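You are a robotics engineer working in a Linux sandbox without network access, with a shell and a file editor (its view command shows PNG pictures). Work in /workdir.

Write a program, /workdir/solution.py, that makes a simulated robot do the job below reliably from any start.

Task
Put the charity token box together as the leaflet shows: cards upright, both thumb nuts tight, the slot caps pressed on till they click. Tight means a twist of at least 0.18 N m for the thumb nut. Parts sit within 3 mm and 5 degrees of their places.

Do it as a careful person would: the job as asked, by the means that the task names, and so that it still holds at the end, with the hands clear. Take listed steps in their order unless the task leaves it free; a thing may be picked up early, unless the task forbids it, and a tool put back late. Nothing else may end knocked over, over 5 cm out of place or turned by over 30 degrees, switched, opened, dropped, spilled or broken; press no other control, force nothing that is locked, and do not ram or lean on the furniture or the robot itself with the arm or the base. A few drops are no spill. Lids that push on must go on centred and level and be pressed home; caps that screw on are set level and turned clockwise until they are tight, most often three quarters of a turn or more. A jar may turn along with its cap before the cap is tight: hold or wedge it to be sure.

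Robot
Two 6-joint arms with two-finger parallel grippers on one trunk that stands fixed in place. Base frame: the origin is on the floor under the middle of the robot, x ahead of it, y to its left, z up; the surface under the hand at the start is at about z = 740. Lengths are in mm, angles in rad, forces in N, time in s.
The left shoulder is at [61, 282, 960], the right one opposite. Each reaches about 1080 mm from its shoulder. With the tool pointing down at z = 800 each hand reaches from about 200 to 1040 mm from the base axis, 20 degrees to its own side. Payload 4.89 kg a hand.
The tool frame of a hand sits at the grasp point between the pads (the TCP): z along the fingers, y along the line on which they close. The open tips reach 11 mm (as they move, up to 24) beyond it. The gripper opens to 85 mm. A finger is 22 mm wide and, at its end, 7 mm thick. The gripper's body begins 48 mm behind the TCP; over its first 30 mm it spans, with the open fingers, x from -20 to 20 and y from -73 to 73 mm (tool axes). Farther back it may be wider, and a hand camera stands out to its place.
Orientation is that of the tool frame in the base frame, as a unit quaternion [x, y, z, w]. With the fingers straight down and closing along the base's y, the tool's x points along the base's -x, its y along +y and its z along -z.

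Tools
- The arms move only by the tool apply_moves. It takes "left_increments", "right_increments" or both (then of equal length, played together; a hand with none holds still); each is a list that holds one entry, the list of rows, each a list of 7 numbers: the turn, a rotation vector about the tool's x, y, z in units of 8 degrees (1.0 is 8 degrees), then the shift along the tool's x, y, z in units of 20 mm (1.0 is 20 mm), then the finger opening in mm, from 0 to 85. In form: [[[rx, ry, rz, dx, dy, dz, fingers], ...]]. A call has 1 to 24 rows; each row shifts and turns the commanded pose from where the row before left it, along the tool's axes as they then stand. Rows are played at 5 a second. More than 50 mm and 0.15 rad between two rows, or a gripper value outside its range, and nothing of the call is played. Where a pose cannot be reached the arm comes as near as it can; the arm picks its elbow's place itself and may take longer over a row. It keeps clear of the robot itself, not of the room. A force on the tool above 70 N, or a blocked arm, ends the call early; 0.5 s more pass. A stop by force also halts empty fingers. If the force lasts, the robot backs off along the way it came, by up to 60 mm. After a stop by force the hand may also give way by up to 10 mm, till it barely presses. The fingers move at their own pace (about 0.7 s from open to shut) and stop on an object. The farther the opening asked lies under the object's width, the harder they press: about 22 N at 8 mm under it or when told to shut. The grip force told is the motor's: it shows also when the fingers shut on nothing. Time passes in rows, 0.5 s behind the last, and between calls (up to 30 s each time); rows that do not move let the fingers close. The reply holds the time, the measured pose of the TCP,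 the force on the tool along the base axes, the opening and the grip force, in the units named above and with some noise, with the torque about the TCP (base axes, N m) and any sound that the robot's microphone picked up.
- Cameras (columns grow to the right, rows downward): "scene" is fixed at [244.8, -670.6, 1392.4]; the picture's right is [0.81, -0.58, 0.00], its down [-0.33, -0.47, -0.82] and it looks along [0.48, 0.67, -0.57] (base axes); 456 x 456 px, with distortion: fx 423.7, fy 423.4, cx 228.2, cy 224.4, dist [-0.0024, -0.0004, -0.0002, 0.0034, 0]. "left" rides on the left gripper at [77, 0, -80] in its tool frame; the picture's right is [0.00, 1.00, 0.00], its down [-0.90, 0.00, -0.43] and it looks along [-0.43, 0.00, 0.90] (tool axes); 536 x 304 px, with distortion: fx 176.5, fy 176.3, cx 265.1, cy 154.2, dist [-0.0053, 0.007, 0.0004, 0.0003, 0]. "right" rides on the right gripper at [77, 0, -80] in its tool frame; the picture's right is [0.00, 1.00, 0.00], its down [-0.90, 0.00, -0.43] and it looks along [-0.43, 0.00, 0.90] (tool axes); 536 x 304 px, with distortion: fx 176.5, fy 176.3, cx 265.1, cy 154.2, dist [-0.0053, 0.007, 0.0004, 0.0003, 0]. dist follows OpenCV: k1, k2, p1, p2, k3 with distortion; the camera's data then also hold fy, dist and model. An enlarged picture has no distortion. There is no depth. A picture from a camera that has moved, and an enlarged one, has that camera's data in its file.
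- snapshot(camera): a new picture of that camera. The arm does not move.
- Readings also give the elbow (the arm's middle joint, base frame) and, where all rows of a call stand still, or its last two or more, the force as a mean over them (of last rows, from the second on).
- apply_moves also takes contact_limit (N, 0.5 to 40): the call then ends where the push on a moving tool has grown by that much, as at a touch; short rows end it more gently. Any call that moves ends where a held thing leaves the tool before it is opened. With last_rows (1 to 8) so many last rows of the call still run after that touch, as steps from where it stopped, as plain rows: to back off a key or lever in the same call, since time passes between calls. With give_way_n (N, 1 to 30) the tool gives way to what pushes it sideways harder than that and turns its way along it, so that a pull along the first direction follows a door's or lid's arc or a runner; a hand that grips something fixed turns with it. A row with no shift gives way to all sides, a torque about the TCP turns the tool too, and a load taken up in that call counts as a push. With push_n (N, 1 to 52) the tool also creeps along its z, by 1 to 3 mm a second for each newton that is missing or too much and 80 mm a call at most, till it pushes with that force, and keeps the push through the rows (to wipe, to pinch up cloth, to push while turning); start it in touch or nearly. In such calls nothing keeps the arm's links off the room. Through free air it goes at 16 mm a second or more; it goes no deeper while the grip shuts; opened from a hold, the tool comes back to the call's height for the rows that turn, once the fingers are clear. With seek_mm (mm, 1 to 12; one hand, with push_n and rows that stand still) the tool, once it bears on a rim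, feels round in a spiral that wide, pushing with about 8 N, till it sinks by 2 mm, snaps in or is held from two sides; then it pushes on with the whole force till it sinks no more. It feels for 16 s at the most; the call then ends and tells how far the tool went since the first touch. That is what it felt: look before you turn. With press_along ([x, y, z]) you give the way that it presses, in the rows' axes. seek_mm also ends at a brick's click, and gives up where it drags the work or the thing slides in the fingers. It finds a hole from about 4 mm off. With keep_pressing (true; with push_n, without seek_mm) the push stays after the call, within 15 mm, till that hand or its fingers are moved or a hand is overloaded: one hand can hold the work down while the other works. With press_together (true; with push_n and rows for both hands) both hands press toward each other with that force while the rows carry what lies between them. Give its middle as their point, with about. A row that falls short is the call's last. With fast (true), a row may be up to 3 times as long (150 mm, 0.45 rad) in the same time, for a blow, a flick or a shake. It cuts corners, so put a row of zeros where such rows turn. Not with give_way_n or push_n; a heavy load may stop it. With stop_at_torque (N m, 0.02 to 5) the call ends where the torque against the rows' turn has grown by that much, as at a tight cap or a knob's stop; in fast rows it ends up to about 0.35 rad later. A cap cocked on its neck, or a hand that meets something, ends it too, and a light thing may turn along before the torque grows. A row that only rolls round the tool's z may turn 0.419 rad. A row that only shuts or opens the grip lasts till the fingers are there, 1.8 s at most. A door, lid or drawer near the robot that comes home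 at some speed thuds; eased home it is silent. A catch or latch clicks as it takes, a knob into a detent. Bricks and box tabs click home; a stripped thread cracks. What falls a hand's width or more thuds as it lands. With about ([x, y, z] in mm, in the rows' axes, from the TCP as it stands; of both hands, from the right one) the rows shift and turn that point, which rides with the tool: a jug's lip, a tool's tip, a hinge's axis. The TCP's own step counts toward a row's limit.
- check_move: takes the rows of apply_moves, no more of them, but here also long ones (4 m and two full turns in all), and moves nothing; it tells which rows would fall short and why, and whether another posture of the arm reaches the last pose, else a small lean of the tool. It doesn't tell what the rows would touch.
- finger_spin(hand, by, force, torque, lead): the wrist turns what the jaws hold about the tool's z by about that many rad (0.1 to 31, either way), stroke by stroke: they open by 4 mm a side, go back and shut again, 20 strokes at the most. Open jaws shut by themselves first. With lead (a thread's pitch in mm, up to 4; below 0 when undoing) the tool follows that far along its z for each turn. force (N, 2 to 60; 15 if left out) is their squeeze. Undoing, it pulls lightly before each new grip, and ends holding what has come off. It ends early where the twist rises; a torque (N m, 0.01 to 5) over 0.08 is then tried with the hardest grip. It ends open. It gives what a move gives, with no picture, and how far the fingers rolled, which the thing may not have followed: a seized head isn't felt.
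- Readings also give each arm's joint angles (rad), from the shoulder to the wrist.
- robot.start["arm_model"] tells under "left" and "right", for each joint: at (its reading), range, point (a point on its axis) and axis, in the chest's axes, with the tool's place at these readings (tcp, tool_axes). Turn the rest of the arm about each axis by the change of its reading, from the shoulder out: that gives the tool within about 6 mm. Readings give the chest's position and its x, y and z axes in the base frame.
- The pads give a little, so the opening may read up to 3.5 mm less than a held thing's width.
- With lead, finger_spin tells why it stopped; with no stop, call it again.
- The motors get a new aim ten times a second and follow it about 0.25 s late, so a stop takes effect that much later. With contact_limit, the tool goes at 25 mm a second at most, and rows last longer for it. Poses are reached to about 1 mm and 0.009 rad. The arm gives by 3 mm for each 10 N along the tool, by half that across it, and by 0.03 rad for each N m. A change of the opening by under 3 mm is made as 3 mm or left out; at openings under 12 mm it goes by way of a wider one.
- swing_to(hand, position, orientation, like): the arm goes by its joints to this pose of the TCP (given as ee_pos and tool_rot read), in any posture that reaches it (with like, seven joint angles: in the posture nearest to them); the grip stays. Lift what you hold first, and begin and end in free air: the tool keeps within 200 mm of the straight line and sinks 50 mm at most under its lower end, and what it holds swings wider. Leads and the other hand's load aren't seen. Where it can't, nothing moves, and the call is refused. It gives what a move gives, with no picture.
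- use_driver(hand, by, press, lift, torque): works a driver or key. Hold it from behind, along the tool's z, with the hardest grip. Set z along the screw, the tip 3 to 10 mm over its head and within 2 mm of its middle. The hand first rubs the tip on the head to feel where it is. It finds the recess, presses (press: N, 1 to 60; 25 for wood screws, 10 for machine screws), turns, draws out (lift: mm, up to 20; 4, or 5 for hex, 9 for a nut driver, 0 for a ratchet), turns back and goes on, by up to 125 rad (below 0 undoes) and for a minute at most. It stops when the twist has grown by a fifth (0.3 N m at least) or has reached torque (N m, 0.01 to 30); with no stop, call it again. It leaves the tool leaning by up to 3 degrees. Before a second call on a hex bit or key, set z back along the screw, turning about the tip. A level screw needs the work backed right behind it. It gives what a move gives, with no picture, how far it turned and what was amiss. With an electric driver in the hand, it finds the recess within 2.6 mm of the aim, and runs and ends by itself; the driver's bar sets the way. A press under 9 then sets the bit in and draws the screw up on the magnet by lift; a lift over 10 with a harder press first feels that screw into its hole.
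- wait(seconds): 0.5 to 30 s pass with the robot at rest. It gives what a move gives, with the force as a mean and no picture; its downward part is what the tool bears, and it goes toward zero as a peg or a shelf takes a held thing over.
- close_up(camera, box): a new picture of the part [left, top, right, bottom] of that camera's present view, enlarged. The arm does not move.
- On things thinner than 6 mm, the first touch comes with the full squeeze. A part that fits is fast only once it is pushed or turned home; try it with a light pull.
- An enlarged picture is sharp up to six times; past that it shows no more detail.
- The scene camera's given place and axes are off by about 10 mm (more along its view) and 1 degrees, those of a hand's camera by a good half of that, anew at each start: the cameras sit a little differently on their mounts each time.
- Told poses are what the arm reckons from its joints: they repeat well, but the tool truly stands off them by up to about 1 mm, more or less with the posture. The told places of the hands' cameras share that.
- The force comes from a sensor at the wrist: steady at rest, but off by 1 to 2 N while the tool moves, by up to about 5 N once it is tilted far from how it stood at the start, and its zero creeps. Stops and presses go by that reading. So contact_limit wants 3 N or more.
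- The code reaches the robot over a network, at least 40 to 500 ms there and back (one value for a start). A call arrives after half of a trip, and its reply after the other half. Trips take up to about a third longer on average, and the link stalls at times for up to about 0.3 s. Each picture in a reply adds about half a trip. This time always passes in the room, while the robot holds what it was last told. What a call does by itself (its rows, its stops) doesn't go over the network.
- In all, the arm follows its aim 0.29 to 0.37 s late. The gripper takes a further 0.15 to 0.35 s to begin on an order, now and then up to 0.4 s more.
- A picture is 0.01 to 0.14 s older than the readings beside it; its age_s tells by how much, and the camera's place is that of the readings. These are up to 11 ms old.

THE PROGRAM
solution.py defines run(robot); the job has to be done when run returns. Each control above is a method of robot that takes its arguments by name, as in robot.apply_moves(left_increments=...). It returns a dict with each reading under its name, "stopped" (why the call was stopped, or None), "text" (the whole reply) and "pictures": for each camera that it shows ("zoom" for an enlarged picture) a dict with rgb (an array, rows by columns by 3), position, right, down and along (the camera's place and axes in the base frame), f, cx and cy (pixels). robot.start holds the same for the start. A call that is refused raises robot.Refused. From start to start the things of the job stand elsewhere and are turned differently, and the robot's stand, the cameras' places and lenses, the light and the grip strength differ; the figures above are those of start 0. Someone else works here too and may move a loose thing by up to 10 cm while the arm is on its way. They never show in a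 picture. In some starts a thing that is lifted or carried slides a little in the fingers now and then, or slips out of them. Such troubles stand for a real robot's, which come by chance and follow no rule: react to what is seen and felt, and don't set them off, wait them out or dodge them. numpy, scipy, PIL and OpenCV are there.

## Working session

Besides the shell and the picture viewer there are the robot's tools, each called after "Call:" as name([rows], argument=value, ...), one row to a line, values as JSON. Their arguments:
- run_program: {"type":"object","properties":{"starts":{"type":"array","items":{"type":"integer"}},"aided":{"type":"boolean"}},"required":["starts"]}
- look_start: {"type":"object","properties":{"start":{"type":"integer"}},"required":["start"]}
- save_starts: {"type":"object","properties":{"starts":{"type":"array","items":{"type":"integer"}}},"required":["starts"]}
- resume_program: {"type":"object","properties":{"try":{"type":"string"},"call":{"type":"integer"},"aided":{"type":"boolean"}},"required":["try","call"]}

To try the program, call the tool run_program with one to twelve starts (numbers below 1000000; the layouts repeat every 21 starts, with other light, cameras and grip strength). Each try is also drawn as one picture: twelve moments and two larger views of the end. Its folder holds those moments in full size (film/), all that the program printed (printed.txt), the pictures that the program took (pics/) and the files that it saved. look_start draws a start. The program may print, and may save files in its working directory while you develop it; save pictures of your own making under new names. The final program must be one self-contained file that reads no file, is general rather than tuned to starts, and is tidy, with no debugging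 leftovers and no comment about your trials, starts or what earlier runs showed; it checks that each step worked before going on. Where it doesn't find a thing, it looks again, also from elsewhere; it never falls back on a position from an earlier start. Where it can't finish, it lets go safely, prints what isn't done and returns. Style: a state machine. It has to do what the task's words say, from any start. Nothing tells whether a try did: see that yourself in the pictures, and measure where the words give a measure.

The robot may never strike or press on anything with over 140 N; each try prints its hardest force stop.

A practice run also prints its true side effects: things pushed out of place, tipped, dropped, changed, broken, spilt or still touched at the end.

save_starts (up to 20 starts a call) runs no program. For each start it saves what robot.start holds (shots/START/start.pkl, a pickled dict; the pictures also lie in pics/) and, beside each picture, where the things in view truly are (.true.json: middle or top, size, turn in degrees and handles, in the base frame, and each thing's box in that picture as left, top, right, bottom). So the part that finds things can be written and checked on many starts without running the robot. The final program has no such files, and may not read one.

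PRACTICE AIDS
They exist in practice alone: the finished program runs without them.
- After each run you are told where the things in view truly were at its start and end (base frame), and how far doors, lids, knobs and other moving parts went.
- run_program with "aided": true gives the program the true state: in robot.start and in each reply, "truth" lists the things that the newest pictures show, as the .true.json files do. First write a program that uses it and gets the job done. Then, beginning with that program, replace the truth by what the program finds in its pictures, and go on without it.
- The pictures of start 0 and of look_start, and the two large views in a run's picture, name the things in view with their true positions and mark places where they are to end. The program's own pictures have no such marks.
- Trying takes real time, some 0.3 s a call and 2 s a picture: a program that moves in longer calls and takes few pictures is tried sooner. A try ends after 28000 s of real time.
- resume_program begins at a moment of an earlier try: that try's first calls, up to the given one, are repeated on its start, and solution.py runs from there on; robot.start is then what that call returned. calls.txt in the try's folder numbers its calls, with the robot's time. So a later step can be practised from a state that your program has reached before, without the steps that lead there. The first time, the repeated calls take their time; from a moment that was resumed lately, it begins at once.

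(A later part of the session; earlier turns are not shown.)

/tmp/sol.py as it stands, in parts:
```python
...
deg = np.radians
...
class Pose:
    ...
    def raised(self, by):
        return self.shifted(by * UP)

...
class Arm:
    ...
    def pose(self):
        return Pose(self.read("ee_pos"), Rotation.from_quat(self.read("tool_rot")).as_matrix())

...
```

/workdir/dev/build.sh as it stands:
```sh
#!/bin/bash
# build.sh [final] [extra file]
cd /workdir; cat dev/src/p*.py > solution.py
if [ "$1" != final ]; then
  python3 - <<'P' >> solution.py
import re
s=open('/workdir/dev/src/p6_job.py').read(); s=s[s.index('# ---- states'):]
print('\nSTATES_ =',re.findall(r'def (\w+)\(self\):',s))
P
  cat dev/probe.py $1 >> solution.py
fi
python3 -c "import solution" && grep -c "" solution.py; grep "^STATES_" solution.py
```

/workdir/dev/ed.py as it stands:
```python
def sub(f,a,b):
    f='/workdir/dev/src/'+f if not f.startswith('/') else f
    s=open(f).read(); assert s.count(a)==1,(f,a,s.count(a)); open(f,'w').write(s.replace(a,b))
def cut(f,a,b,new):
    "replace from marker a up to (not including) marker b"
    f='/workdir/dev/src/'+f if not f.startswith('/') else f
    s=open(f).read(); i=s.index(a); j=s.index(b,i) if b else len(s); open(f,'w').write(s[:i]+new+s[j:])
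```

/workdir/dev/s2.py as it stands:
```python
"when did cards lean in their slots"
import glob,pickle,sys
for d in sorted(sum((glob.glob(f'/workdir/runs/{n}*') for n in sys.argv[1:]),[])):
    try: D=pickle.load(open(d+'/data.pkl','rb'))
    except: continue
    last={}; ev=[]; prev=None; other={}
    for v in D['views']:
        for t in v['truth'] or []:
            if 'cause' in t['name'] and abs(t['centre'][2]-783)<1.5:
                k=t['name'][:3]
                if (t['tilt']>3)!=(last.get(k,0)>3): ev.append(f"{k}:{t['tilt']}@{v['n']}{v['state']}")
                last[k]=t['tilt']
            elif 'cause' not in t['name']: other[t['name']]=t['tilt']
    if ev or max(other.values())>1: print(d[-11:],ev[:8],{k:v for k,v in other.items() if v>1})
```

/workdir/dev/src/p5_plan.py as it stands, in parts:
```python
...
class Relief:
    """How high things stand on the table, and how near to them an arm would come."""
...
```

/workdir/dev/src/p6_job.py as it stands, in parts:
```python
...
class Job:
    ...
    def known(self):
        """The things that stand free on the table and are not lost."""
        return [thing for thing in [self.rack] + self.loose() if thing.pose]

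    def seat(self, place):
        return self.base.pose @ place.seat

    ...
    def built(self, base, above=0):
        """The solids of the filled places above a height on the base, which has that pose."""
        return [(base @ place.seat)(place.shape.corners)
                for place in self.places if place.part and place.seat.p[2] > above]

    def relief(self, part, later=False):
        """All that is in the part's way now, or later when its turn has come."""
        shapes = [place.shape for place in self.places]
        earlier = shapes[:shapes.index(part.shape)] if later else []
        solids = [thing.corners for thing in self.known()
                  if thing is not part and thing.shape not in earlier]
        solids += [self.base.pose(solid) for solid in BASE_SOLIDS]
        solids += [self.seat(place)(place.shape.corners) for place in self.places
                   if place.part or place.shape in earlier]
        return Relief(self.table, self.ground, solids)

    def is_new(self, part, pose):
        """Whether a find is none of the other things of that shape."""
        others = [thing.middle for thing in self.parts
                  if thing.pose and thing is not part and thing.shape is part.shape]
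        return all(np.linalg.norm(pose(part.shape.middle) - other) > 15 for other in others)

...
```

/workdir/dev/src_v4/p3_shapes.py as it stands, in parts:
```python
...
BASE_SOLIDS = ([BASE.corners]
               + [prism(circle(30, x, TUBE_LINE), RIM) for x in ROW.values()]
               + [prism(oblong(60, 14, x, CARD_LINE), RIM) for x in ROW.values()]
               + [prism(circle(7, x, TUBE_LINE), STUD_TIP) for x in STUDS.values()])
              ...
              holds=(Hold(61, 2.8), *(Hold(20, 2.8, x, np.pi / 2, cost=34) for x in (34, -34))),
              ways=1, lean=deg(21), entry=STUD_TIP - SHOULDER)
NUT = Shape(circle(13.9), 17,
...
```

View /workdir/view/v.png

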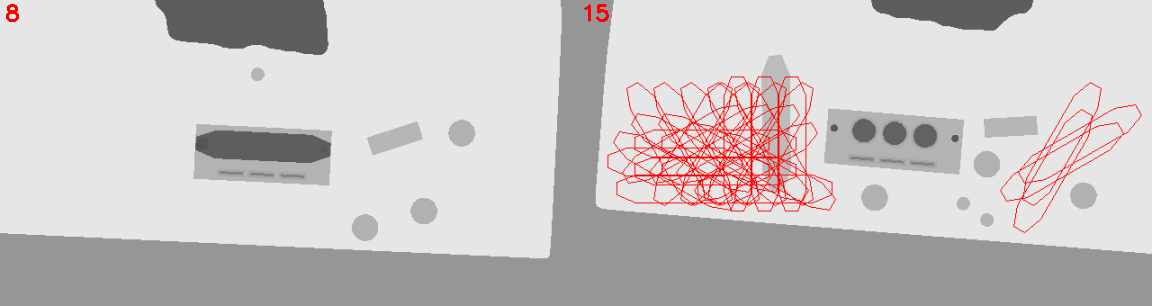

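```bash
cd /workdir/dev; cp src_v4/p5_plan.py src/p5_plan.py; python3 - <<'E'
from ed import *
cut('p6_job.py','    def relief(self, part, later=False):','    def is_new(','''    def relief(self, part, later=False):
        """All that is in the part's way now, or at the worst later when its turn has come."""
        shapes = [place.shape for place in self.places]
        earlier = shapes[:shapes.index(part.shape)] if later else []
        solids = [thing.corners for thing in self.known()
                  if thing is not part and thing.shape not in earlier]
        solids += [self.base.pose(solid) for solid in BASE_SOLIDS] + self.built(self.base.pose)
        solids += [self.seat(place).raised(10)(place.shape.corners) for place in self.places
                   if later and place.shape in (*earlier, part.shape)]
        return Relief(self.table, self.ground, solids)

''')
sub('p3_shapes.py','ways=1, lean=deg(21)','ways=1, lean=deg(41)')
E
./build.sh;python3 t6.py; python3 t7.py "[4,7,24,35,51,68,106]"; time python3 t11.py "[15,35,55,75,95,9,29,49,8,28,48]" P
```

```text
1794
STATES_ = ['survey', 'calibrate', 'take_stock', 'choose', 'locate', 'inspect', 'scan', 'search', 'pick', 'carry', 'set_down', 'align', 'insert', 'tighten', 'unscrew', 'check', 'straighten', 'press', 'reverse_plate', 'finish']
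0 carR0(15) carR5(14) carR0(9) tubL0(7) tubL0(8) tubL0(8) plaL0(35) nutL0(19) nutR0(19) capL0(12) capR5(19) capR0(8) => finish
1 carR0(10) carR0(8) carR5(18) tubL0(8) tubL10(20) RELAY:clear0L25(32) tubL0(8) RELAY:white0L0(50)H plaR15(51) nutL0(20) nutR0(19) capR15(31) capR5(14) capR0(8) => finish
2 carR0(13) carR0(9) carR5(20) tubL0(7) tubL0(8) tubL0(8) RELAY:white0L0(45)H plaL15(46) nutL0(20) RELAY:black0R20(35) nutR0(19) capR15(32) capL0(20) capR0(12) => finish
3 carR0(14) carR0(9) carR0(9) tubL10(17) tubL0(12) tubL0(9) RELAY:white0L0(44)H plaR0(25) nutL0(20) nutR0(18) RELAY:blue0R30(43) capL0(8) capR0(8) capR0(8) => finish
4 carR0(13) carR0(8) carR0(9) tubR0(8) tubL0(7) tubL0(8) plaL5(63) nutL0(19) nutR0(19) capR0(9) capR0(8) capR0(8) => finish
5 carL10(23) carL15(25) carL0(13) tubL0(7) tubL0(8) tubL0(9) plaL0(24) nutL0(19) nutL0(21) capL15(32) RELAY:yellow0R25(33) capL0(8) RELAY:red0L30(46) capL0(9) => finish
6 carR0(14) carR0(8) carR0(13) tubL0(7) tubL0(7) tubL0(8) plaL5(60) nutL0(20) RELAY:black0R5(20) nutR0(19) capL5(15) capR0(7) capR0(9) => finish
7 carR0(14) carR0(8) carR10(23) RELAY:red0R30(47) tubR0(8) tubL10(18) RELAY:clear0L20(30) tubL0(11) plaL20(81) nutL0(20) RELAY:black0R30(47) nutR0(19) capR5(14) capR0(9) capR0(8) => finish
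8 carR20(29) carR0(12) carR0(9) RELAY:black0L30(49) tubL0(9) tubL0(9) RELAY:clear0L25(32) tubL0(8) plaL20(91) nutL0(19) RELAY:black0R25(38) nutR0(22) capL10(27) capR15(35) capL5(16) => finish
9 carR0(14) carR0(9) carR20(33) tubL15(25) tubL10(20) RELAY:clear0L30(42) tubL5(13) RELAY:white0L0(50)H plaR10(42) nutL0(22) nutR0(20) capR15(30) capR5(16) capR15(56) => finish
10 carL0(16) carR0(9) carL20(33) tubL0(7) tubL0(7) tubL0(9) plaL0(23) nutL0(19) RELAY:black0R25(33) nutL0(19) capL5(18) capL0(7) capR5(23) => finish
11 carR0(10) carR0(9) carR15(28) tubL0(9) tubL0(7) tubL0(8) RELAY:white0L0(46)H plaL0(24) nutL0(19) RELAY:black0R25(40) nutR0(19) capR10(23) capR0(11) capR0(9) => finish
12 carR0(9) carR0(8) carR10(18) tubL0(7) tubL0(8) tubL5(14) plaR15(48) nutL0(19) nutR0(34) capR0(10) capR0(8) capR0(7) => finish
13 carR0(10) carR0(9) carR0(9) tubL0(7) tubL0(7) tubL0(7) plaL0(48) nutL0(19) RELAY:black0R10(19) nutR0(19) capL0(8) capR0(9) capR0(9) => finish
14 carR0(10) carR0(8) carR0(12) RELAY:black0L0(10) tubL0(7) tubL0(8) tubL5(17) plaL0(48) nutL0(19) nutR0(19) capR10(22) capR0(11) capR0(7) => finish
15 carR0(18) carR0(9) carR0(21) RELAY:clear0L0(7,4s) tubR0(8) tubL15(25) RELAY:clear0L20(31) tubL10(19) RELAY:white0L0(11) plaL35(82) nutL0(26) nutR0(19) capR15(34) capR10(32) capR0(13) => finish
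16 carR0(9) carR0(8) carL40(55) tubL0(7) tubL0(7) tubL0(7) plaL15(48) nutL0(19) nutR0(18) capR0(10) capR0(7) capR10(25) => finish
17 carR0(13) carR0(8) carR0(8) tubR0(8) tubL0(9) RELAY:clear0L35(44) tubL0(8) RELAY:white0L0(44)H plaL15(47) RELAY:black0R0(6) nutL0(19) RELAY:black0R50(80) nutR0(19) capL0(9) capR0(12) capR15(43) => finish
18 carR0(9) carR0(8) carR15(23) tubL10(17) tubL15(27) RELAY:clear0R25(35) tubL0(8) plaL5(31) nutL0(19) RELAY:black0R15(23) nutR0(19) capR5(15) capR0(9) capR0(9) => finish
19 carR0(13) carR0(9) carR5(14) RELAY:white0L15(75)H tubL0(7) tubL0(8) tubL0(8) plaR15(47) nutL0(19) nutR0(18) capR15(29) capR5(16) capR0(7) => finish
7  carR0(9) carR0(9) carR0(9) tubR0(8) tubL5(17) => scan ...
35  carR0(14) carR0(9) carR0(13) tubL15(26) RELAY:clear0L45(53) ... tubL0(8) => scan
68  carR10(21) carR0(13) => scan ...
ok 4
P ok 11
real	0m57.797s
user	1m47.543s
sys	0m2.410s
```

```bash
cd /workdir/dev; time python3 t11.py "range(100)" NCT 2>&1
```

```text
31 N [963. -46.]->[1039.  -12.] rel [ 38. 224.] gap 30  => scan
N ok 99
29 C [ 995. -174.]->[ 990. -118.] rel [ 84. 129.] gap 40  => scan
Still running in the background as job /tmp/bash_jobs.1000/cfb49739b49f (pid 6347).
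```

```bash
cat /tmp/bash_jobs.1000/cfb49739b49f/stdout
```

```text
31 N [963. -46.]->[1039.  -12.] rel [ 38. 224.] gap 30  => scan
N ok 99
29 C [ 995. -174.]->[ 990. -118.] rel [ 84. 129.] gap 40  => scan
C ok 99
```

```bash
cat /tmp/bash_jobs.1000/cfb49739b49f/stdout; cd /workdir; dev/build.sh; tail -3 solution.py | cut -c1-100
```

```text
31 N [963. -46.]->[1039.  -12.] rel [ 38. 224.] gap 30  => scan
N ok 99
29 C [ 995. -174.]->[ 990. -118.] rel [ 84. 129.] gap 40  => scan
C ok 99
T ok 100
1794
STATES_ = ['survey', 'calibrate', 'take_stock', 'choose', 'locate', 'inspect', 'scan', 'search', 'pick', 'carry', 'set_down', 'align', 'insert', 'tighten', 'unscrew', 'check', 'straighten', 'press', 'reverse_plate', 'finish']
    except Exception: _log(_tb.format_exc()); print('CRASH', _tb.format_exc()[-600:])
    j = _S['job']; _log(f"END t={j.link.reading['time_s']} calls={_S['n']} views={len(_S['views'])} 
    _pk.dump(dict(views=_S['views'], fits=_S['fits'], mounts={a.side: (a.mount.p, a.mount.R) for a i
```

Call:
run_program(starts=[99,120,61,50,58,49,54,44], aided=true)

```text
start 99: the program ran to its end; ended at 1011 s after 375 calls; force stops 0; side effects: none; picture: runs/024_start99/film.png
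truly, at the start (base frame, mm): token tube middle [1056.0, 397.0, 791.0], turned 20.0 degrees; token tube middle [835.0, 309.0, 791.0], turned 82.0 degrees; token tube middle [870.0, 399.0, 791.0], turned 31.0 degrees; top plate middle [886.0, 205.0, 746.0], turned 1.0 degrees; blue cause card middle [918.0, -288.0, 770.0], turned 3.0 degrees; yellow cause card middle [920.0, -330.0, 770.0], turned 3.0 degrees; red cause card middle [915.0, -246.0, 770.0], turned 3.0 degrees; thumb nut middle [746.0, -182.0, 748.0], turned 106.0 degrees; thumb nut middle [710.0, -235.0, 748.0], turned 60.0 degrees; blue slot cap middle [764.0, -449.0, 749.0], turned -41.0 degrees; yellow slot cap middle [834.0, -235.0, 749.0], turned -19.0 degrees; red slot cap middle [760.0, 15.0, 749.0], turned -42.0 degrees
truly, at the end (base frame, mm): token tube middle [910.0, 38.0, 809.0], turned -47.0 degrees; token tube middle [896.0, -98.0, 809.0], turned 78.0 degrees; token tube middle [903.0, -30.0, 809.0], turned -40.0 degrees; top plate middle [903.0, -31.0, 862.0], turned -95.0 degrees; blue cause card middle [848.0, 44.0, 783.0], turned -95.0 degrees; yellow cause card middle [841.0, -25.0, 783.0], turned 85.0 degrees; red cause card middle [835.0, -93.0, 783.0], turned 83.0 degrees; thumb nut middle [915.0, 104.0, 876.0], turned 78.0 degrees; thumb nut middle [891.0, -164.0, 876.0], turned 46.0 degrees; blue slot cap middle [910.0, 37.0, 872.0], turned 85.0 degrees; yellow slot cap middle [903.0, -31.0, 872.0], turned 85.0 degrees; red slot cap middle [897.0, -99.0, 872.0], turned -95.0 degrees
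The token box is put together.

start 120: the program ran to its end; ended at 990 s after 416 calls; force stops 0; side effects: none; picture: runs/024_start120/film.png
truly, at the start (base frame, mm): token tube middle [1056.0, 397.0, 791.0], turned 20.0 degrees; token tube middle [835.0, 309.0, 791.0], turned 82.0 degrees; token tube middle [870.0, 399.0, 791.0], turned 31.0 degrees; top plate middle [886.0, 205.0, 746.0], turned 1.0 degrees; blue cause card middle [918.0, -288.0, 770.0], turned 3.0 degrees; yellow cause card middle [920.0, -330.0, 770.0], turned 3.0 degrees; red cause card middle [915.0, -246.0, 770.0], turned 3.0 degrees; thumb nut middle [746.0, -182.0, 748.0], turned 106.0 degrees; thumb nut middle [710.0, -235.0, 748.0], turned 60.0 degrees; blue slot cap middle [764.0, -449.0, 749.0], turned -41.0 degrees; yellow slot cap middle [834.0, -235.0, 749.0], turned -19.0 degrees; red slot cap middle [760.0, 15.0, 749.0], turned -42.0 degrees; card rack middle [918.0, -288.0, 748.0], turned -87.0 degrees; token box base middle [885.0, -28.0, 809.0], turned -95.0 degrees
truly, at the end (base frame, mm): token tube middle [911.0, 38.0, 809.0], turned -43.0 degrees; token tube middle [898.0, -98.0, 809.0], turned 73.0 degrees; token tube middle [904.0, -30.0, 809.0], turned -42.0 degrees; top plate middle [904.0, -30.0, 862.0], turned -96.0 degrees; blue cause card middle [849.0, 45.0, 783.0], turned -96.0 degrees; yellow cause card middle [843.0, -24.0, 783.0], turned 84.0 degrees; red cause card middle [836.0, -91.0, 783.0], turned 84.0 degrees; thumb nut middle [918.0, 105.0, 876.0], turned 84.0 degrees; thumb nut middle [891.0, -164.0, 876.0], turned 50.0 degrees; blue slot cap middle [911.0, 37.0, 872.0], turned 85.0 degrees; yellow slot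 cap middle [904.0, -30.0, 872.0], turned -96.0 degrees; red slot cap middle [897.0, -98.0, 872.0], turned -95.0 degrees
The token box is put together.

start 61: the program ran to its end; ended at 1102 s after 457 calls; force stops 0; side effects: none; picture: runs/024_start61/film.png
truly, at the start (base frame, mm): token tube middle [714.0, 419.0, 791.0], turned -106.0 degrees; token tube middle [723.0, 252.0, 791.0], turned 159.0 degrees; token tube middle [902.0, 307.0, 791.0], turned 94.0 degrees; top plate middle [1008.0, 157.0, 746.0], turned -101.0 degrees; blue cause card middle [938.0, -193.0, 770.0], turned -8.0 degrees; yellow cause card middle [932.0, -234.0, 770.0], turned -8.0 degrees; red cause card middle [944.0, -151.0, 770.0], turned -8.0 degrees; thumb nut middle [638.0, -252.0, 748.0], turned -102.0 degrees; thumb nut middle [706.0, 19.0, 748.0], turned -86.0 degrees; blue slot cap middle [796.0, -328.0, 749.0], turned 41.0 degrees; yellow slot cap middle [850.0, -206.0, 749.0], turned 100.0 degrees; red slot cap middle [676.0, -174.0, 749.0], turned 35.0 degrees; token box base middle [820.0, 59.0, 809.0], turned -96.0 degrees
truly, at the end (base frame, mm): token tube middle [830.0, -11.0, 809.0], turned -167.0 degrees; token tube middle [836.0, 57.0, 809.0], turned 100.0 degrees; token tube middle [844.0, 126.0, 809.0], turned 25.0 degrees; top plate middle [837.0, 58.0, 862.0], turned -95.0 degrees; blue cause card middle [782.0, 130.0, 783.0], turned -96.0 degrees; yellow cause card middle [775.0, 63.0, 783.0], turned -95.0 degrees; red cause card middle [769.0, -4.0, 783.0], turned 85.0 degrees; thumb nut middle [824.0, -77.0, 876.0], turned -137.0 degrees; thumb nut middle [850.0, 192.0, 876.0], turned -96.0 degrees; blue slot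 cap middle [843.0, 126.0, 872.0], turned 86.0 degrees; yellow slot cap middle [837.0, 58.0, 872.0], turned 85.0 degrees; red slot cap middle [831.0, -10.0, 872.0], turned 83.0 degrees
The token box is put together.

start 50: the program ran to its end; ended at 944 s after 365 calls; force stops 0; side effects: none; picture: runs/024_start50/film.png
truly, at the start (base frame, mm): token tube middle [783.0, 412.0, 791.0], turned -104.0 degrees; token tube middle [1061.0, 413.0, 791.0], turned 2.0 degrees; token tube middle [901.0, 452.0, 791.0], turned 162.0 degrees; top plate middle [866.0, 303.0, 746.0], turned 1.0 degrees; blue cause card middle [892.0, -200.0, 770.0], turned 18.0 degrees; yellow cause card middle [905.0, -240.0, 770.0], turned 18.0 degrees; red cause card middle [879.0, -160.0, 770.0], turned 18.0 degrees; thumb nut middle [991.0, -61.0, 748.0], turned -173.0 degrees; thumb nut middle [1034.0, 106.0, 748.0], turned 162.0 degrees; blue slot cap middle [730.0, -264.0, 749.0], turned 59.0 degrees; yellow slot cap middle [904.0, -349.0, 749.0], turned 103.0 degrees; red slot cap middle [693.0, -133.0, 749.0], turned 170.0 degrees
truly, at the end (base frame, mm): token tube middle [870.0, 26.0, 809.0], turned -167.0 degrees; token tube middle [877.0, 163.0, 809.0], turned -67.0 degrees; token tube middle [873.0, 94.0, 809.0], turned 84.0 degrees; top plate middle [874.0, 94.0, 862.0], turned -93.0 degrees; blue cause card middle [815.0, 165.0, 783.0], turned 87.0 degrees; yellow cause card middle [812.0, 97.0, 783.0], turned 87.0 degrees; red cause card middle [809.0, 29.0, 783.0], turned 87.0 degrees; thumb nut middle [867.0, -41.0, 876.0], turned 130.0 degrees; thumb nut middle [880.0, 229.0, 876.0], turned -179.0 degrees; blue slot cap middle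 [877.0, 162.0, 872.0], turned 85.0 degrees; yellow slot cap middle [874.0, 94.0, 872.0], turned 88.0 degrees; red slot cap middle [870.0, 26.0, 872.0], turned 87.0 degrees
The token box is put together.

start 58: the program ran to its end; ended at 2345 s after 711 calls; force stops 0; side effects: none; picture: runs/024_start58/film.png
truly, at the start (base frame, mm): token tube middle [646.0, 159.0, 791.0], turned -60.0 degrees; token tube middle [690.0, 372.0, 791.0], turned 133.0 degrees; token tube middle [738.0, 289.0, 791.0], turned 93.0 degrees; top plate middle [952.0, 154.0, 746.0], turned 100.0 degrees; blue cause card middle [828.0, -223.0, 770.0], turned 9.0 degrees; yellow cause card middle [835.0, -264.0, 770.0], turned 9.0 degrees; red cause card middle [821.0, -181.0, 770.0], turned 9.0 degrees; thumb nut middle [682.0, -330.0, 748.0], turned 72.0 degrees; thumb nut middle [685.0, -165.0, 748.0], turned 69.0 degrees; blue slot cap middle [750.0, -324.0, 749.0], turned -77.0 degrees; yellow slot cap middle [671.0, -461.0, 749.0], turned 174.0 degrees; red slot cap middle [1005.0, -289.0, 749.0], turned -119.0 degrees; card rack middle [828.0, -223.0, 748.0], turned -81.0 degrees; token box base middle [786.0, 11.0, 809.0], turned -87.0 degrees
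truly, at the end (base frame, mm): token tube middle [800.0, 79.0, 809.0], turned 66.0 degrees; token tube middle [804.0, 11.0, 809.0], turned -122.0 degrees; token tube middle [807.0, -57.0, 809.0], turned 43.0 degrees; top plate middle [804.0, 12.0, 862.0], turned -88.0 degrees; blue cause card middle [739.0, 76.0, 783.0], turned 92.0 degrees; yellow cause card middle [741.0, 8.0, 783.0], turned 92.0 degrees; red cause card middle [744.0, -58.0, 783.0], turned -88.0 degrees; thumb nut middle [798.0, 146.0, 876.0], turned 51.0 degrees; thumb nut middle [809.0, -123.0, 876.0], turned 19.0 degrees; blue slot cap middle [801.0, 80.0, 872.0], turned -87.0 degrees; yellow slot cap middle [804.0, 12.0, 872.0], turned -87.0 degrees; red slot cap middle [806.0, -56.0, 872.0], turned -88.0 degrees
The token box is put together.

start 49: the program ran to its end; ended at 887 s after 368 calls; force stops 0; side effects: none; picture: runs/024_start49/film.png
truly, at the start (base frame, mm): token tube middle [710.0, 25.0, 791.0], turned 98.0 degrees; token tube middle [1045.0, 290.0, 791.0], turned -101.0 degrees; token tube middle [814.0, 390.0, 791.0], turned 150.0 degrees; top plate middle [843.0, 192.0, 746.0], turned -1.0 degrees; blue cause card middle [825.0, -302.0, 770.0], turned -26.0 degrees; yellow cause card middle [807.0, -339.0, 770.0], turned -26.0 degrees; red cause card middle [843.0, -264.0, 770.0], turned -26.0 degrees; thumb nut middle [695.0, -126.0, 748.0], turned -28.0 degrees; thumb nut middle [933.0, -175.0, 748.0], turned 82.0 degrees; blue slot cap middle [696.0, -509.0, 749.0], turned -124.0 degrees; yellow slot cap middle [900.0, -528.0, 749.0], turned -18.0 degrees; red slot cap middle [1012.0, -38.0, 749.0], turned 40.0 degrees; card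 rack middle [825.0, -302.0, 748.0], turned -116.0 degrees
truly, at the end (base frame, mm): token tube middle [846.0, -130.0, 809.0], turned 117.0 degrees; token tube middle [861.0, 6.0, 809.0], turned -167.0 degrees; token tube middle [854.0, -61.0, 809.0], turned 80.0 degrees; top plate middle [854.0, -61.0, 862.0], turned -96.0 degrees; blue cause card middle [800.0, 13.0, 783.0], turned -97.0 degrees; yellow cause card middle [792.0, -54.0, 783.0], turned 84.0 degrees; red cause card middle [784.0, -123.0, 783.0], turned 83.0 degrees; thumb nut middle [869.0, 72.0, 876.0], turned -44.0 degrees; thumb nut middle [838.0, -196.0, 876.0], turned -35.0 degrees; blue slot cap middle [861.0, 6.0, 872.0], turned -96.0 degrees; yellow slot cap middle [854.0, -61.0, 872.0], turned 84.0 degrees; red slot cap middle [846.0, -129.0, 872.0], turned 84.0 degrees
The token box is put together.

start 54: the program ran to its end; ended at 1981 s after 516 calls; force stops 0; side effects: none; picture: runs/024_start54/film.png
truly, at the start (base frame, mm): token tube middle [672.0, 76.0, 791.0], turned 12.0 degrees; token tube middle [927.0, 124.0, 791.0], turned 22.0 degrees; token tube middle [868.0, 242.0, 791.0], turned -167.0 degrees; top plate middle [672.0, 288.0, 746.0], turned 98.0 degrees; blue cause card middle [752.0, -255.0, 770.0], turned 17.0 degrees; yellow cause card middle [764.0, -295.0, 770.0], turned 17.0 degrees; red cause card middle [740.0, -214.0, 770.0], turned 17.0 degrees; thumb nut middle [897.0, -111.0, 748.0], turned 41.0 degrees; thumb nut middle [626.0, -80.0, 748.0], turned 146.0 degrees; blue slot cap middle [927.0, -424.0, 749.0], turned -71.0 degrees; yellow slot cap middle [614.0, -173.0, 749.0], turned 90.0 degrees; red slot cap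 middle [607.0, -301.0, 749.0], turned 151.0 degrees; card rack middle [752.0, -255.0, 748.0], turned -73.0 degrees; token box base middle [789.0, -15.0, 809.0], turned -97.0 degrees
truly, at the end (base frame, mm): token tube middle [799.0, -85.0, 809.0], turned -19.0 degrees; token tube middle [815.0, 51.0, 809.0], turned -36.0 degrees; token tube middle [807.0, -17.0, 809.0], turned 134.0 degrees; top plate middle [807.0, -17.0, 862.0], turned -96.0 degrees; blue cause card middle [753.0, 57.0, 783.0], turned -96.0 degrees; yellow cause card middle [745.0, -11.0, 783.0], turned 84.0 degrees; red cause card middle [738.0, -77.0, 783.0], turned 84.0 degrees; thumb nut middle [792.0, -151.0, 876.0], turned 160.0 degrees; thumb nut middle [822.0, 117.0, 876.0], turned 116.0 degrees; blue slot cap middle [814.0, 51.0, 872.0], turned -96.0 degrees; yellow slot cap middle [807.0, -17.0, 872.0], turned 83.0 degrees; red slot cap middle [799.0, -84.0, 872.0], turned 83.0 degrees; card rack middle [752.0, -254.0, 748.0], turned -73.0 degrees
The token box is put together.

start 44: the program ran to its end; ended at 903 s after 354 calls; force stops 0; side effects: none; picture: runs/024_start44/film.png
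truly, at the start (base frame, mm): token tube middle [639.0, 517.0, 791.0], turned 78.0 degrees; token tube middle [800.0, 422.0, 791.0], turned 47.0 degrees; token tube middle [857.0, 510.0, 791.0], turned -78.0 degrees; top plate middle [754.0, 312.0, 746.0], turned 7.0 degrees; blue cause card middle [917.0, -129.0, 770.0], turned -21.0 degrees; yellow cause card middle [901.0, -169.0, 770.0], turned -21.0 degrees; red cause card middle [932.0, -90.0, 770.0], turned -21.0 degrees; thumb nut middle [703.0, -212.0, 748.0], turned -129.0 degrees; thumb nut middle [935.0, -10.0, 748.0], turned 66.0 degrees; blue slot cap middle [909.0, -310.0, 749.0], turned -87.0 degrees; yellow slot cap middle [684.0, 75.0, 749.0], turned -80.0 degrees; red slot cap middle [808.0, -130.0, 749.0], turned -61.0 degrees; card rack middle [917.0, -129.0, 748.0], turned -111.0 degrees
truly, at the end (base frame, mm): token tube middle [822.0, 50.0, 809.0], turned 16.0 degrees; token tube middle [814.0, 117.0, 809.0], turned -16.0 degrees; token tube middle [807.0, 184.0, 809.0], turned -142.0 degrees; top plate middle [814.0, 116.0, 862.0], turned -84.0 degrees; blue cause card middle [746.0, 178.0, 783.0], turned -84.0 degrees; yellow cause card middle [754.0, 110.0, 783.0], turned 96.0 degrees; red cause card middle [760.0, 42.0, 783.0], turned -84.0 degrees; thumb nut middle [800.0, 251.0, 876.0], turned -136.0 degrees; thumb nut middle [829.0, -17.0, 876.0], turned -5.0 degrees; blue slot cap middle [807.0, 184.0, 872.0], turned -82.0 degrees; yellow slot cap middle [814.0, 116.0, 872.0], turned -84.0 degrees; red slot cap middle [821.0, 48.0, 872.0], turned -83.0 degrees
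The token box is put together.
```

```bash
cd /workdir; python3 dev/st.py 024; python3 dev/s2.py 024; grep -h END runs/024*/log.txt
```

```text
024_start120 | blue card: lpc ai ai ai ai ai inspect carry ai ai check; left nut: locate MOVED pick carry ai tighten check inspect
024_start44 | blue card: lpc ai check inspect
024_start49 | T yellow: lpc ai ai check
024_start50 | 
024_start54 | top plate: lpc ai ai check; blue cap: lpc SLIP scan search inspect; blue cap: lpc ai check press reverse_plate
024_start58 | red card: lpc SLIP scan search MOVED survey search inspect; T red: lpc SLIP scan search MOVED inspect; T red: lpc SLIP scan search inspect; RELAY TUBE clear: lpc SLIP scan search inspect; top plate: lpc SLIP scan search inspect; blue cap: lpc ai check press reverse_plate; left nut: locate pick scan search inspect
024_start61 | yellow card: lpc SLIP scan search inspect; RELAY PLATE white: lpc SLIP scan search inspect; RELAY PLATE white: lpc SLIP scan search inspect; blue cap: locate pick scan search inspect; red cap: lpc ai ai check press inspect finish
024_start99 | blue card: lpc ai ai check; red card: lpc ai ai check
END t=989.9 calls=416 views=127 real=2345 cpu=30 undone=[]
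END t=902.9 calls=354 views=108 real=2123 cpu=23 undone=[]
END t=886.9 calls=368 views=111 real=2035 cpu=24 undone=[]
END t=943.8 calls=365 views=109 real=2139 cpu=25 undone=[]
END t=1981.2 calls=516 views=147 real=4835 cpu=32 undone=[]
END t=2344.9 calls=711 views=221 real=5461 cpu=54 undone=[]
END t=1101.9 calls=457 views=151 real=2443 cpu=37 undone=[]
END t=1010.9 calls=375 views=113 real=2236 cpu=27 undone=[]
```

```bash
cd /workdir; awk '/== blue card/{f=1} /== yellow card/{f=0} f' runs/024_start120/log.txt | grep -v "SHORT\|fit BASE" | awk '!/fit CARD/ || /sup=(1|0\.[6-9])/' | cut -c1-190 | head -70; python3 dev/s2.py 024; cat dev/s2.py
```

```text
== blue card from [ 917.45 -288.21  745.  ] right lean 0/0 w 4 cost 17 cpu 0.0
  [locate] #47 t=75.6
  [pick] #50 t=88.1
    fit CARD blue #52 sup=1.00 at=[ 917.27 -287.15  745.  ] d=[-0.93  1.24 -0.  ] r=[-0.   -0.    0.53] TRUE-est=[ 0.7 -0.8 -0. ] yaw-0.1 tilt0
    #54 apply_moves t=94.4 ['contact_limit'] p=[917.0, -287.2, 792.9] F=[0.3, 0.4, 0.1] T=[-0.05, 0.04, 0.01] op=21.7 
  [carry] #55 t=95.7
    route 24 rows, heights [17, 56, 79, 70, 52, 52, 52, 52] cpu 0.3
  [align] #56 t=101.8
    fit SOCKETS green #58 sup=0.77 at=[885.44 -28.85 740.  ] d=[0.32 0.19 0.  ] r=[-0.   -0.    0.13] TRUE-est=[-0.4  0.8 -0.5] yaw-0.3 tilt0
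    fit CARD blue #57 sup=1.00 at=[846.56  43.69 780.48] d=[ 1.08 -0.16  4.53] r=[ 0.04  0.6  -0.17] TRUE-est=[ 0.6 -0.5 -1.5] yaw-0.4 tilt0
    fit CARD blue #57 sup=1.00 at=[846.75  43.45 780.26] d=[ 0.85  0.06 -0.25] r=[-0.03  0.59 -0.15] TRUE-est=[ 0.4 -0.3 -1.3] yaw-0.4 tilt0
    fit CARD blue #57 sup=1.00 at=[846.96  43.17 780.03] d=[ 0.6   0.31 -5.02] r=[-0.11  0.57 -0.14] TRUE-est=[ 0.3 -0.  -1. ] yaw-0.3 tilt0
    fit CARD blue #58 sup=1.00 at=[846.85  43.29 780.2 ] d=[-0.38  0.32  0.28] r=[ 0.13 -0.16  0.49] TRUE-est=[ 0.3 -0.2 -1.2] yaw0.1 tilt0
  [insert] #58 t=101.8
    #61 apply_moves t=105.9 ['contact_limit'] p=[846.8, 42.6, 820.4] F=[0.8, 0.1, -0.7] T=[0.04, 0.1, -0.01] op=4.0 stopped in row 4 (right hand): TOUCH
  [align] #62 t=106.9
    fit SOCKETS green #64 sup=0.74 at=[885.54 -28.9  740.01] d=[0.42 0.14 0.01] r=[ 0.   -0.    0.14] TRUE-est=[-0.5  0.9 -0.5] yaw-0.3 tilt0
    fit CARD blue #63 sup=1.00 at=[848.05  42.03 781.13] d=[-0.33  0.02 -0.03] r=[-0.03  0.04 -0.42] TRUE-est=[ 0.2 -0.  -1.1] yaw-0.9 tilt0
    fit CARD blue #63 sup=1.00 at=[848.25  41.78 780.9 ] d=[-0.58  0.27 -4.8 ] r=[-0.12  0.05 -0.39] TRUE-est=[ 0.   0.2 -0.9] yaw-0.9 tilt0
    fit CARD blue #64 sup=1.00 at=[848.01  42.32 781.11] d=[-0.05 -0.05 -0.01] r=[ 0.02 -0.01 -0.03] TRUE-est=[ 0.2 -0.3 -1.1] yaw-0.5 tilt0
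  [insert] #64 t=106.9
    #67 apply_moves t=111.0 ['contact_limit'] p=[846.6, 42.6, 821.1] F=[0.0, 1.4, 0.2] T=[-0.06, 0.03, 0.0] op=4.0 stopped in row 4 (right hand): TOUCH
  [align] #68 t=112.0
    fit SOCKETS green #70 sup=0.74 at=[885.56 -28.7  740.  ] d=[0.44 0.34 0.  ] r=[ 0.   -0.    0.13] TRUE-est=[-0.6  0.7 -0.5] yaw-0.3 tilt0
    fit CARD blue #69 sup=1.00 at=[846.89  42.41 780.79] d=[0.49 0.04 0.01] r=[-0.03  0.44 -0.32] TRUE-est=[ 0.2 -0.4 -0.8] yaw-0.8 tilt0
    fit CARD blue #69 sup=1.00 at=[847.11  42.17 780.55] d=[ 0.21  0.29 -4.74] r=[-0.12  0.41 -0.34] TRUE-est=[-0.  -0.2 -0.5] yaw-0.8 tilt0
    fit CARD blue #70 sup=1.00 at=[847.06  41.9  780.8 ] d=[-0.01  0.26  0.01] r=[-0.07  0.    0.25] TRUE-est=[ 0.  -0.1 -0.8] yaw-0.3 tilt0
  [insert] #70 t=112.0
    #73 apply_moves t=116.0 ['contact_limit'] p=[846.8, 42.8, 821.1] F=[0.2, 1.1, 1.0] T=[-0.04, 0.0, -0.01] op=4.0 stopped in row 4 (right hand): TOUCH
  [align] #74 t=117.0
    fit SOCKETS green #76 sup=0.71 at=[885.6  -28.66 740.  ] d=[0.48 0.38 0.  ] r=[ 0.   -0.    0.12] TRUE-est=[-0.6  0.7 -0.5] yaw-0.3 tilt0
    fit CARD blue #75 sup=1.00 at=[846.75  41.29 780.75] d=[-0.29 -0.03  0.35] r=[ 0.02  0.1  -0.46] TRUE-est=[-0.7 -0.2 -0.7] yaw-0.8 tilt0
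    fit CARD blue #75 sup=1.00 at=[846.98  41.05 780.49] d=[-0.52  0.22 -4.39] r=[-0.07  0.09 -0.49] TRUE-est=[-0.9 -0.  -0.5] yaw-0.8 tilt0
    fit CARD blue #76 sup=1.00 at=[846.69  41.6  781.07] d=[ 0.01 -0.12  0.03] r=[ 0.06  0.01 -0.09] TRUE-est=[-0.7 -0.6 -1.1] yaw-0.4 tilt0
  [insert] #76 t=117.0
    #79 apply_moves t=121.2 ['contact_limit'] p=[847.5, 42.6, 820.9] F=[0.3, 0.9, 0.5] T=[-0.09, 0.04, 0.0] op=4.0 stopped in row 4 (right hand): TOUCH
  [align] #80 t=122.1
    fit SOCKETS green #82 sup=0.72 at=[885.57 -28.79 740.  ] d=[0.45 0.25 0.  ] r=[ 0.   -0.    0.13] TRUE-est=[-0.6  0.8 -0.5] yaw-0.3 tilt0
    fit CARD blue #81 sup=1.00 at=[848.95  43.28 780.65] d=[-0.34 -0.01  0.02] r=[ 0.   -0.03 -0.37] TRUE-est=[ 0.4 -0.2 -0.7] yaw-0.1 tilt1
    fit CARD blue #81 sup=1.00 at=[849.14  43.05 780.44] d=[-0.56  0.25 -4.76] r=[-0.09 -0.06 -0.35] TRUE-est=[ 0.2 -0.  -0.4] yaw-0.1 tilt1
    fit CARD blue #82 sup=1.00 at=[849.03  43.59 780.67] d=[-0.02  0.04  0.01] r=[-0.01 -0.    0.05] TRUE-est=[ 0.3 -0.5 -0.7] yaw0.3 tilt1
  [insert] #82 t=122.1
    #85 apply_moves t=126.2 ['contact_limit'] p=[845.8, 42.6, 820.4] F=[0.7, 0.6, -0.4] T=[-0.07, 0.01, -0.04] op=4.0 stopped in row 4 (right hand): TOUCH
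  [inspect] #86 t=127.2
    fit SOCKETS green #92 sup=0.88 at=[885.04 -29.5  740.01] d=[-0.08 -0.46  0.01] r=[-0.    0.   -0.13] TRUE-est=[-0.   1.5 -0.5] yaw-0.0 tilt0
    fit SOCKETS green #92 sup=0.88 at=[885.04 -29.5  740.01] d=[-0.   -0.    0.01] r=[-0.  0.  0.] TRUE-est=[-0.   1.5 -0.5] yaw-0.0 tilt0
    fit SOCKETS green #92 sup=0.88 at=[885.04 -29.5  740.01] d=[-0.96 -1.5   0.01] r=[-0.    0.    1.01] TRUE-est=[-0.   1.5 -0.5] yaw-0.0 tilt0
    fit SOCKETS green #92 sup=0.88 at=[885.04 -29.5  740.01] d=[-0.   -0.    0.01] r=[-0.  0.  0.] TRUE-est=[-0.   1.5 -0.5] yaw-0.0 tilt0
    fit SOCKETS green #92 sup=0.49 at=[890.14  30.01 740.  ] d=[0.14 8.01 0.  ] r=[-0.    0.    1.05] TRUE-est=[ -5.1 -58.   -0.5] yaw-0.1 tilt0
    fit SOCKETS green #92 sup=0.50 at=[890.16  30.28 740.  ] d=[0.02 0.27 0.  ] r=[-0.    0.    0.01] TRUE-est=[ -5.2 -58.3  -0.5] yaw-0.1 tilt0
  [carry] #92 t=137.2
    route 43 rows, heights [242, 198, 154, 111, 67, 52, 52, 51, 51, 51, 51, 52, 52, 52, 44] cpu 0.2
  [align] #94 t=148.7
    fit SOCKETS green #96 sup=0.73 at=[885.53 -28.71 740.  ] d=[0.49 0.79 0.  ] r=[-0.   -0.    0.25] TRUE-est=[-0.5  0.7 -0.5] yaw-0.3 tilt0
    fit CARD blue #95 sup=1.00 at=[847.5   42.3  785.12] d=[-0.26 -0.02  0.24] r=[ 0.01  0.12 -0.31] TRUE-est=[-0.3 -0.1 -1.1] yaw-0.4 tilt0
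    fit CARD blue #95 sup=1.00 at=[847.7   42.04 784.9 ] d=[-0.49  0.22 -4.53] r=[-0.08  0.07 -0.29] TRUE-est=[-0.5  0.1 -0.9] yaw-0.3 tilt0
    fit CARD blue #96 sup=1.00 at=[847.31  42.59 785.34] d=[ 0.02 -0.23  0.02] r=[ 0.02  0.01 -0.24] TRUE-est=[-0.2 -0.4 -1.3] yaw-0.3 tilt0
  [insert] #96 t=148.7
    #99 apply_moves t=152.9 ['contact_limit'] p=[847.5, 42.6, 821.0] F=[0.9, 0.6, 0.8] T=[-0.03, 0.1, 0.02] op=4.0 stopped in row 4 (right hand): TOUCH
  [align] #100 t=153.8
    fit SOCKETS green #102 sup=0.71 at=[885.41 -28.53 740.  ] d=[0.38 0.97 0.  ] r=[-0.   -0.    0.21] TRUE-est=[-0.4  0.5 -0.5] yaw-0.2 tilt0
    fit CARD blue #101 sup=1.00 at=[849.08  42.5  780.61] d=[ 0.51  0.08 -0.57] r=[-0.03  0.07 -0.31] TRUE-est=[ 0.  -1.3 -0.6] yaw-0.8 tilt1
    fit CARD blue #101 sup=1.00 at=[849.3   42.23 780.37] d=[ 0.27  0.33 -5.33] r=[-0.12  0.06 -0.29] TRUE-est=[-0.2 -1.  -0.4] yaw-0.8 tilt1
    fit CARD blue #102 sup=1.00 at=[849.3   41.95 780.04] d=[-0.02  0.34  0.  ] r=[-0.08  0.    0.33] TRUE-est=[-0.2 -0.8 -0. ] yaw-0.2 tilt1
  [insert] #102 t=153.8
    #105 apply_moves t=158.9 ['contact_limit'] p=[846.2, 44.5, 812.0] F=[0.7, 0.3, 1.1] T=[-0.02, 0.07, 0.0] op=4.0 stopped in row 9 (right hand): TOUCH
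  [check] #107 t=162.1
    fit CARD blue #109 sup=1.00 at=[846.01  41.38 755.75] d=[ 0.78 -1.05 -2.05] r=[ 0.06 -1.18  0.12] TRUE-est=[-0.   2.1  2.3] yaw-0.1 tilt0
    fit CARD blue #109 sup=0.95 at=[846.83  41.27 755.52] d=[ 0.82 -0.62 -2.21] r=[-8.49 -0.81  1.26] TRUE-est=[-0.2  2.3  2.5] yaw-1.2 tilt0
    fit CARD blue #109 sup=0.75 at=[845.55  41.39 755.8 ] d=[ 0.82 -1.13 -2.23] r=[ 8.24 -1.25 -0.52] TRUE-est=[-0.4  2.1  2.2] yaw0.4 tilt0
"when did cards lean in their slots"
import glob,pickle,sys
for d in sorted(sum((glob.glob(f'/workdir/runs/{n}*') for n in sys.argv[1:]),[])):
    try: D=pickle.load(open(d+'/data.pkl','rb'))
    except: continue
    last={}; ev=[]; prev=None; other={}
    for v in D['views']:
        for t in v['truth'] or []:
            if 'cause' in t['name'] and abs(t['centre'][2]-783)<1.5:
                k=t['name'][:3]
                if (t['tilt']>3)!=(last.get(k,0)>3): ev.append(f"{k}:{t['tilt']}@{v['n']}{v['state']}")
                last[k]=t['tilt']
            elif 'cause' not in t['name']: other[t['name']]=t['tilt']
    if ev or max(other.values())>1: print(d[-11:],ev[:8],{k:v for k,v in other.items() if v>1})
```

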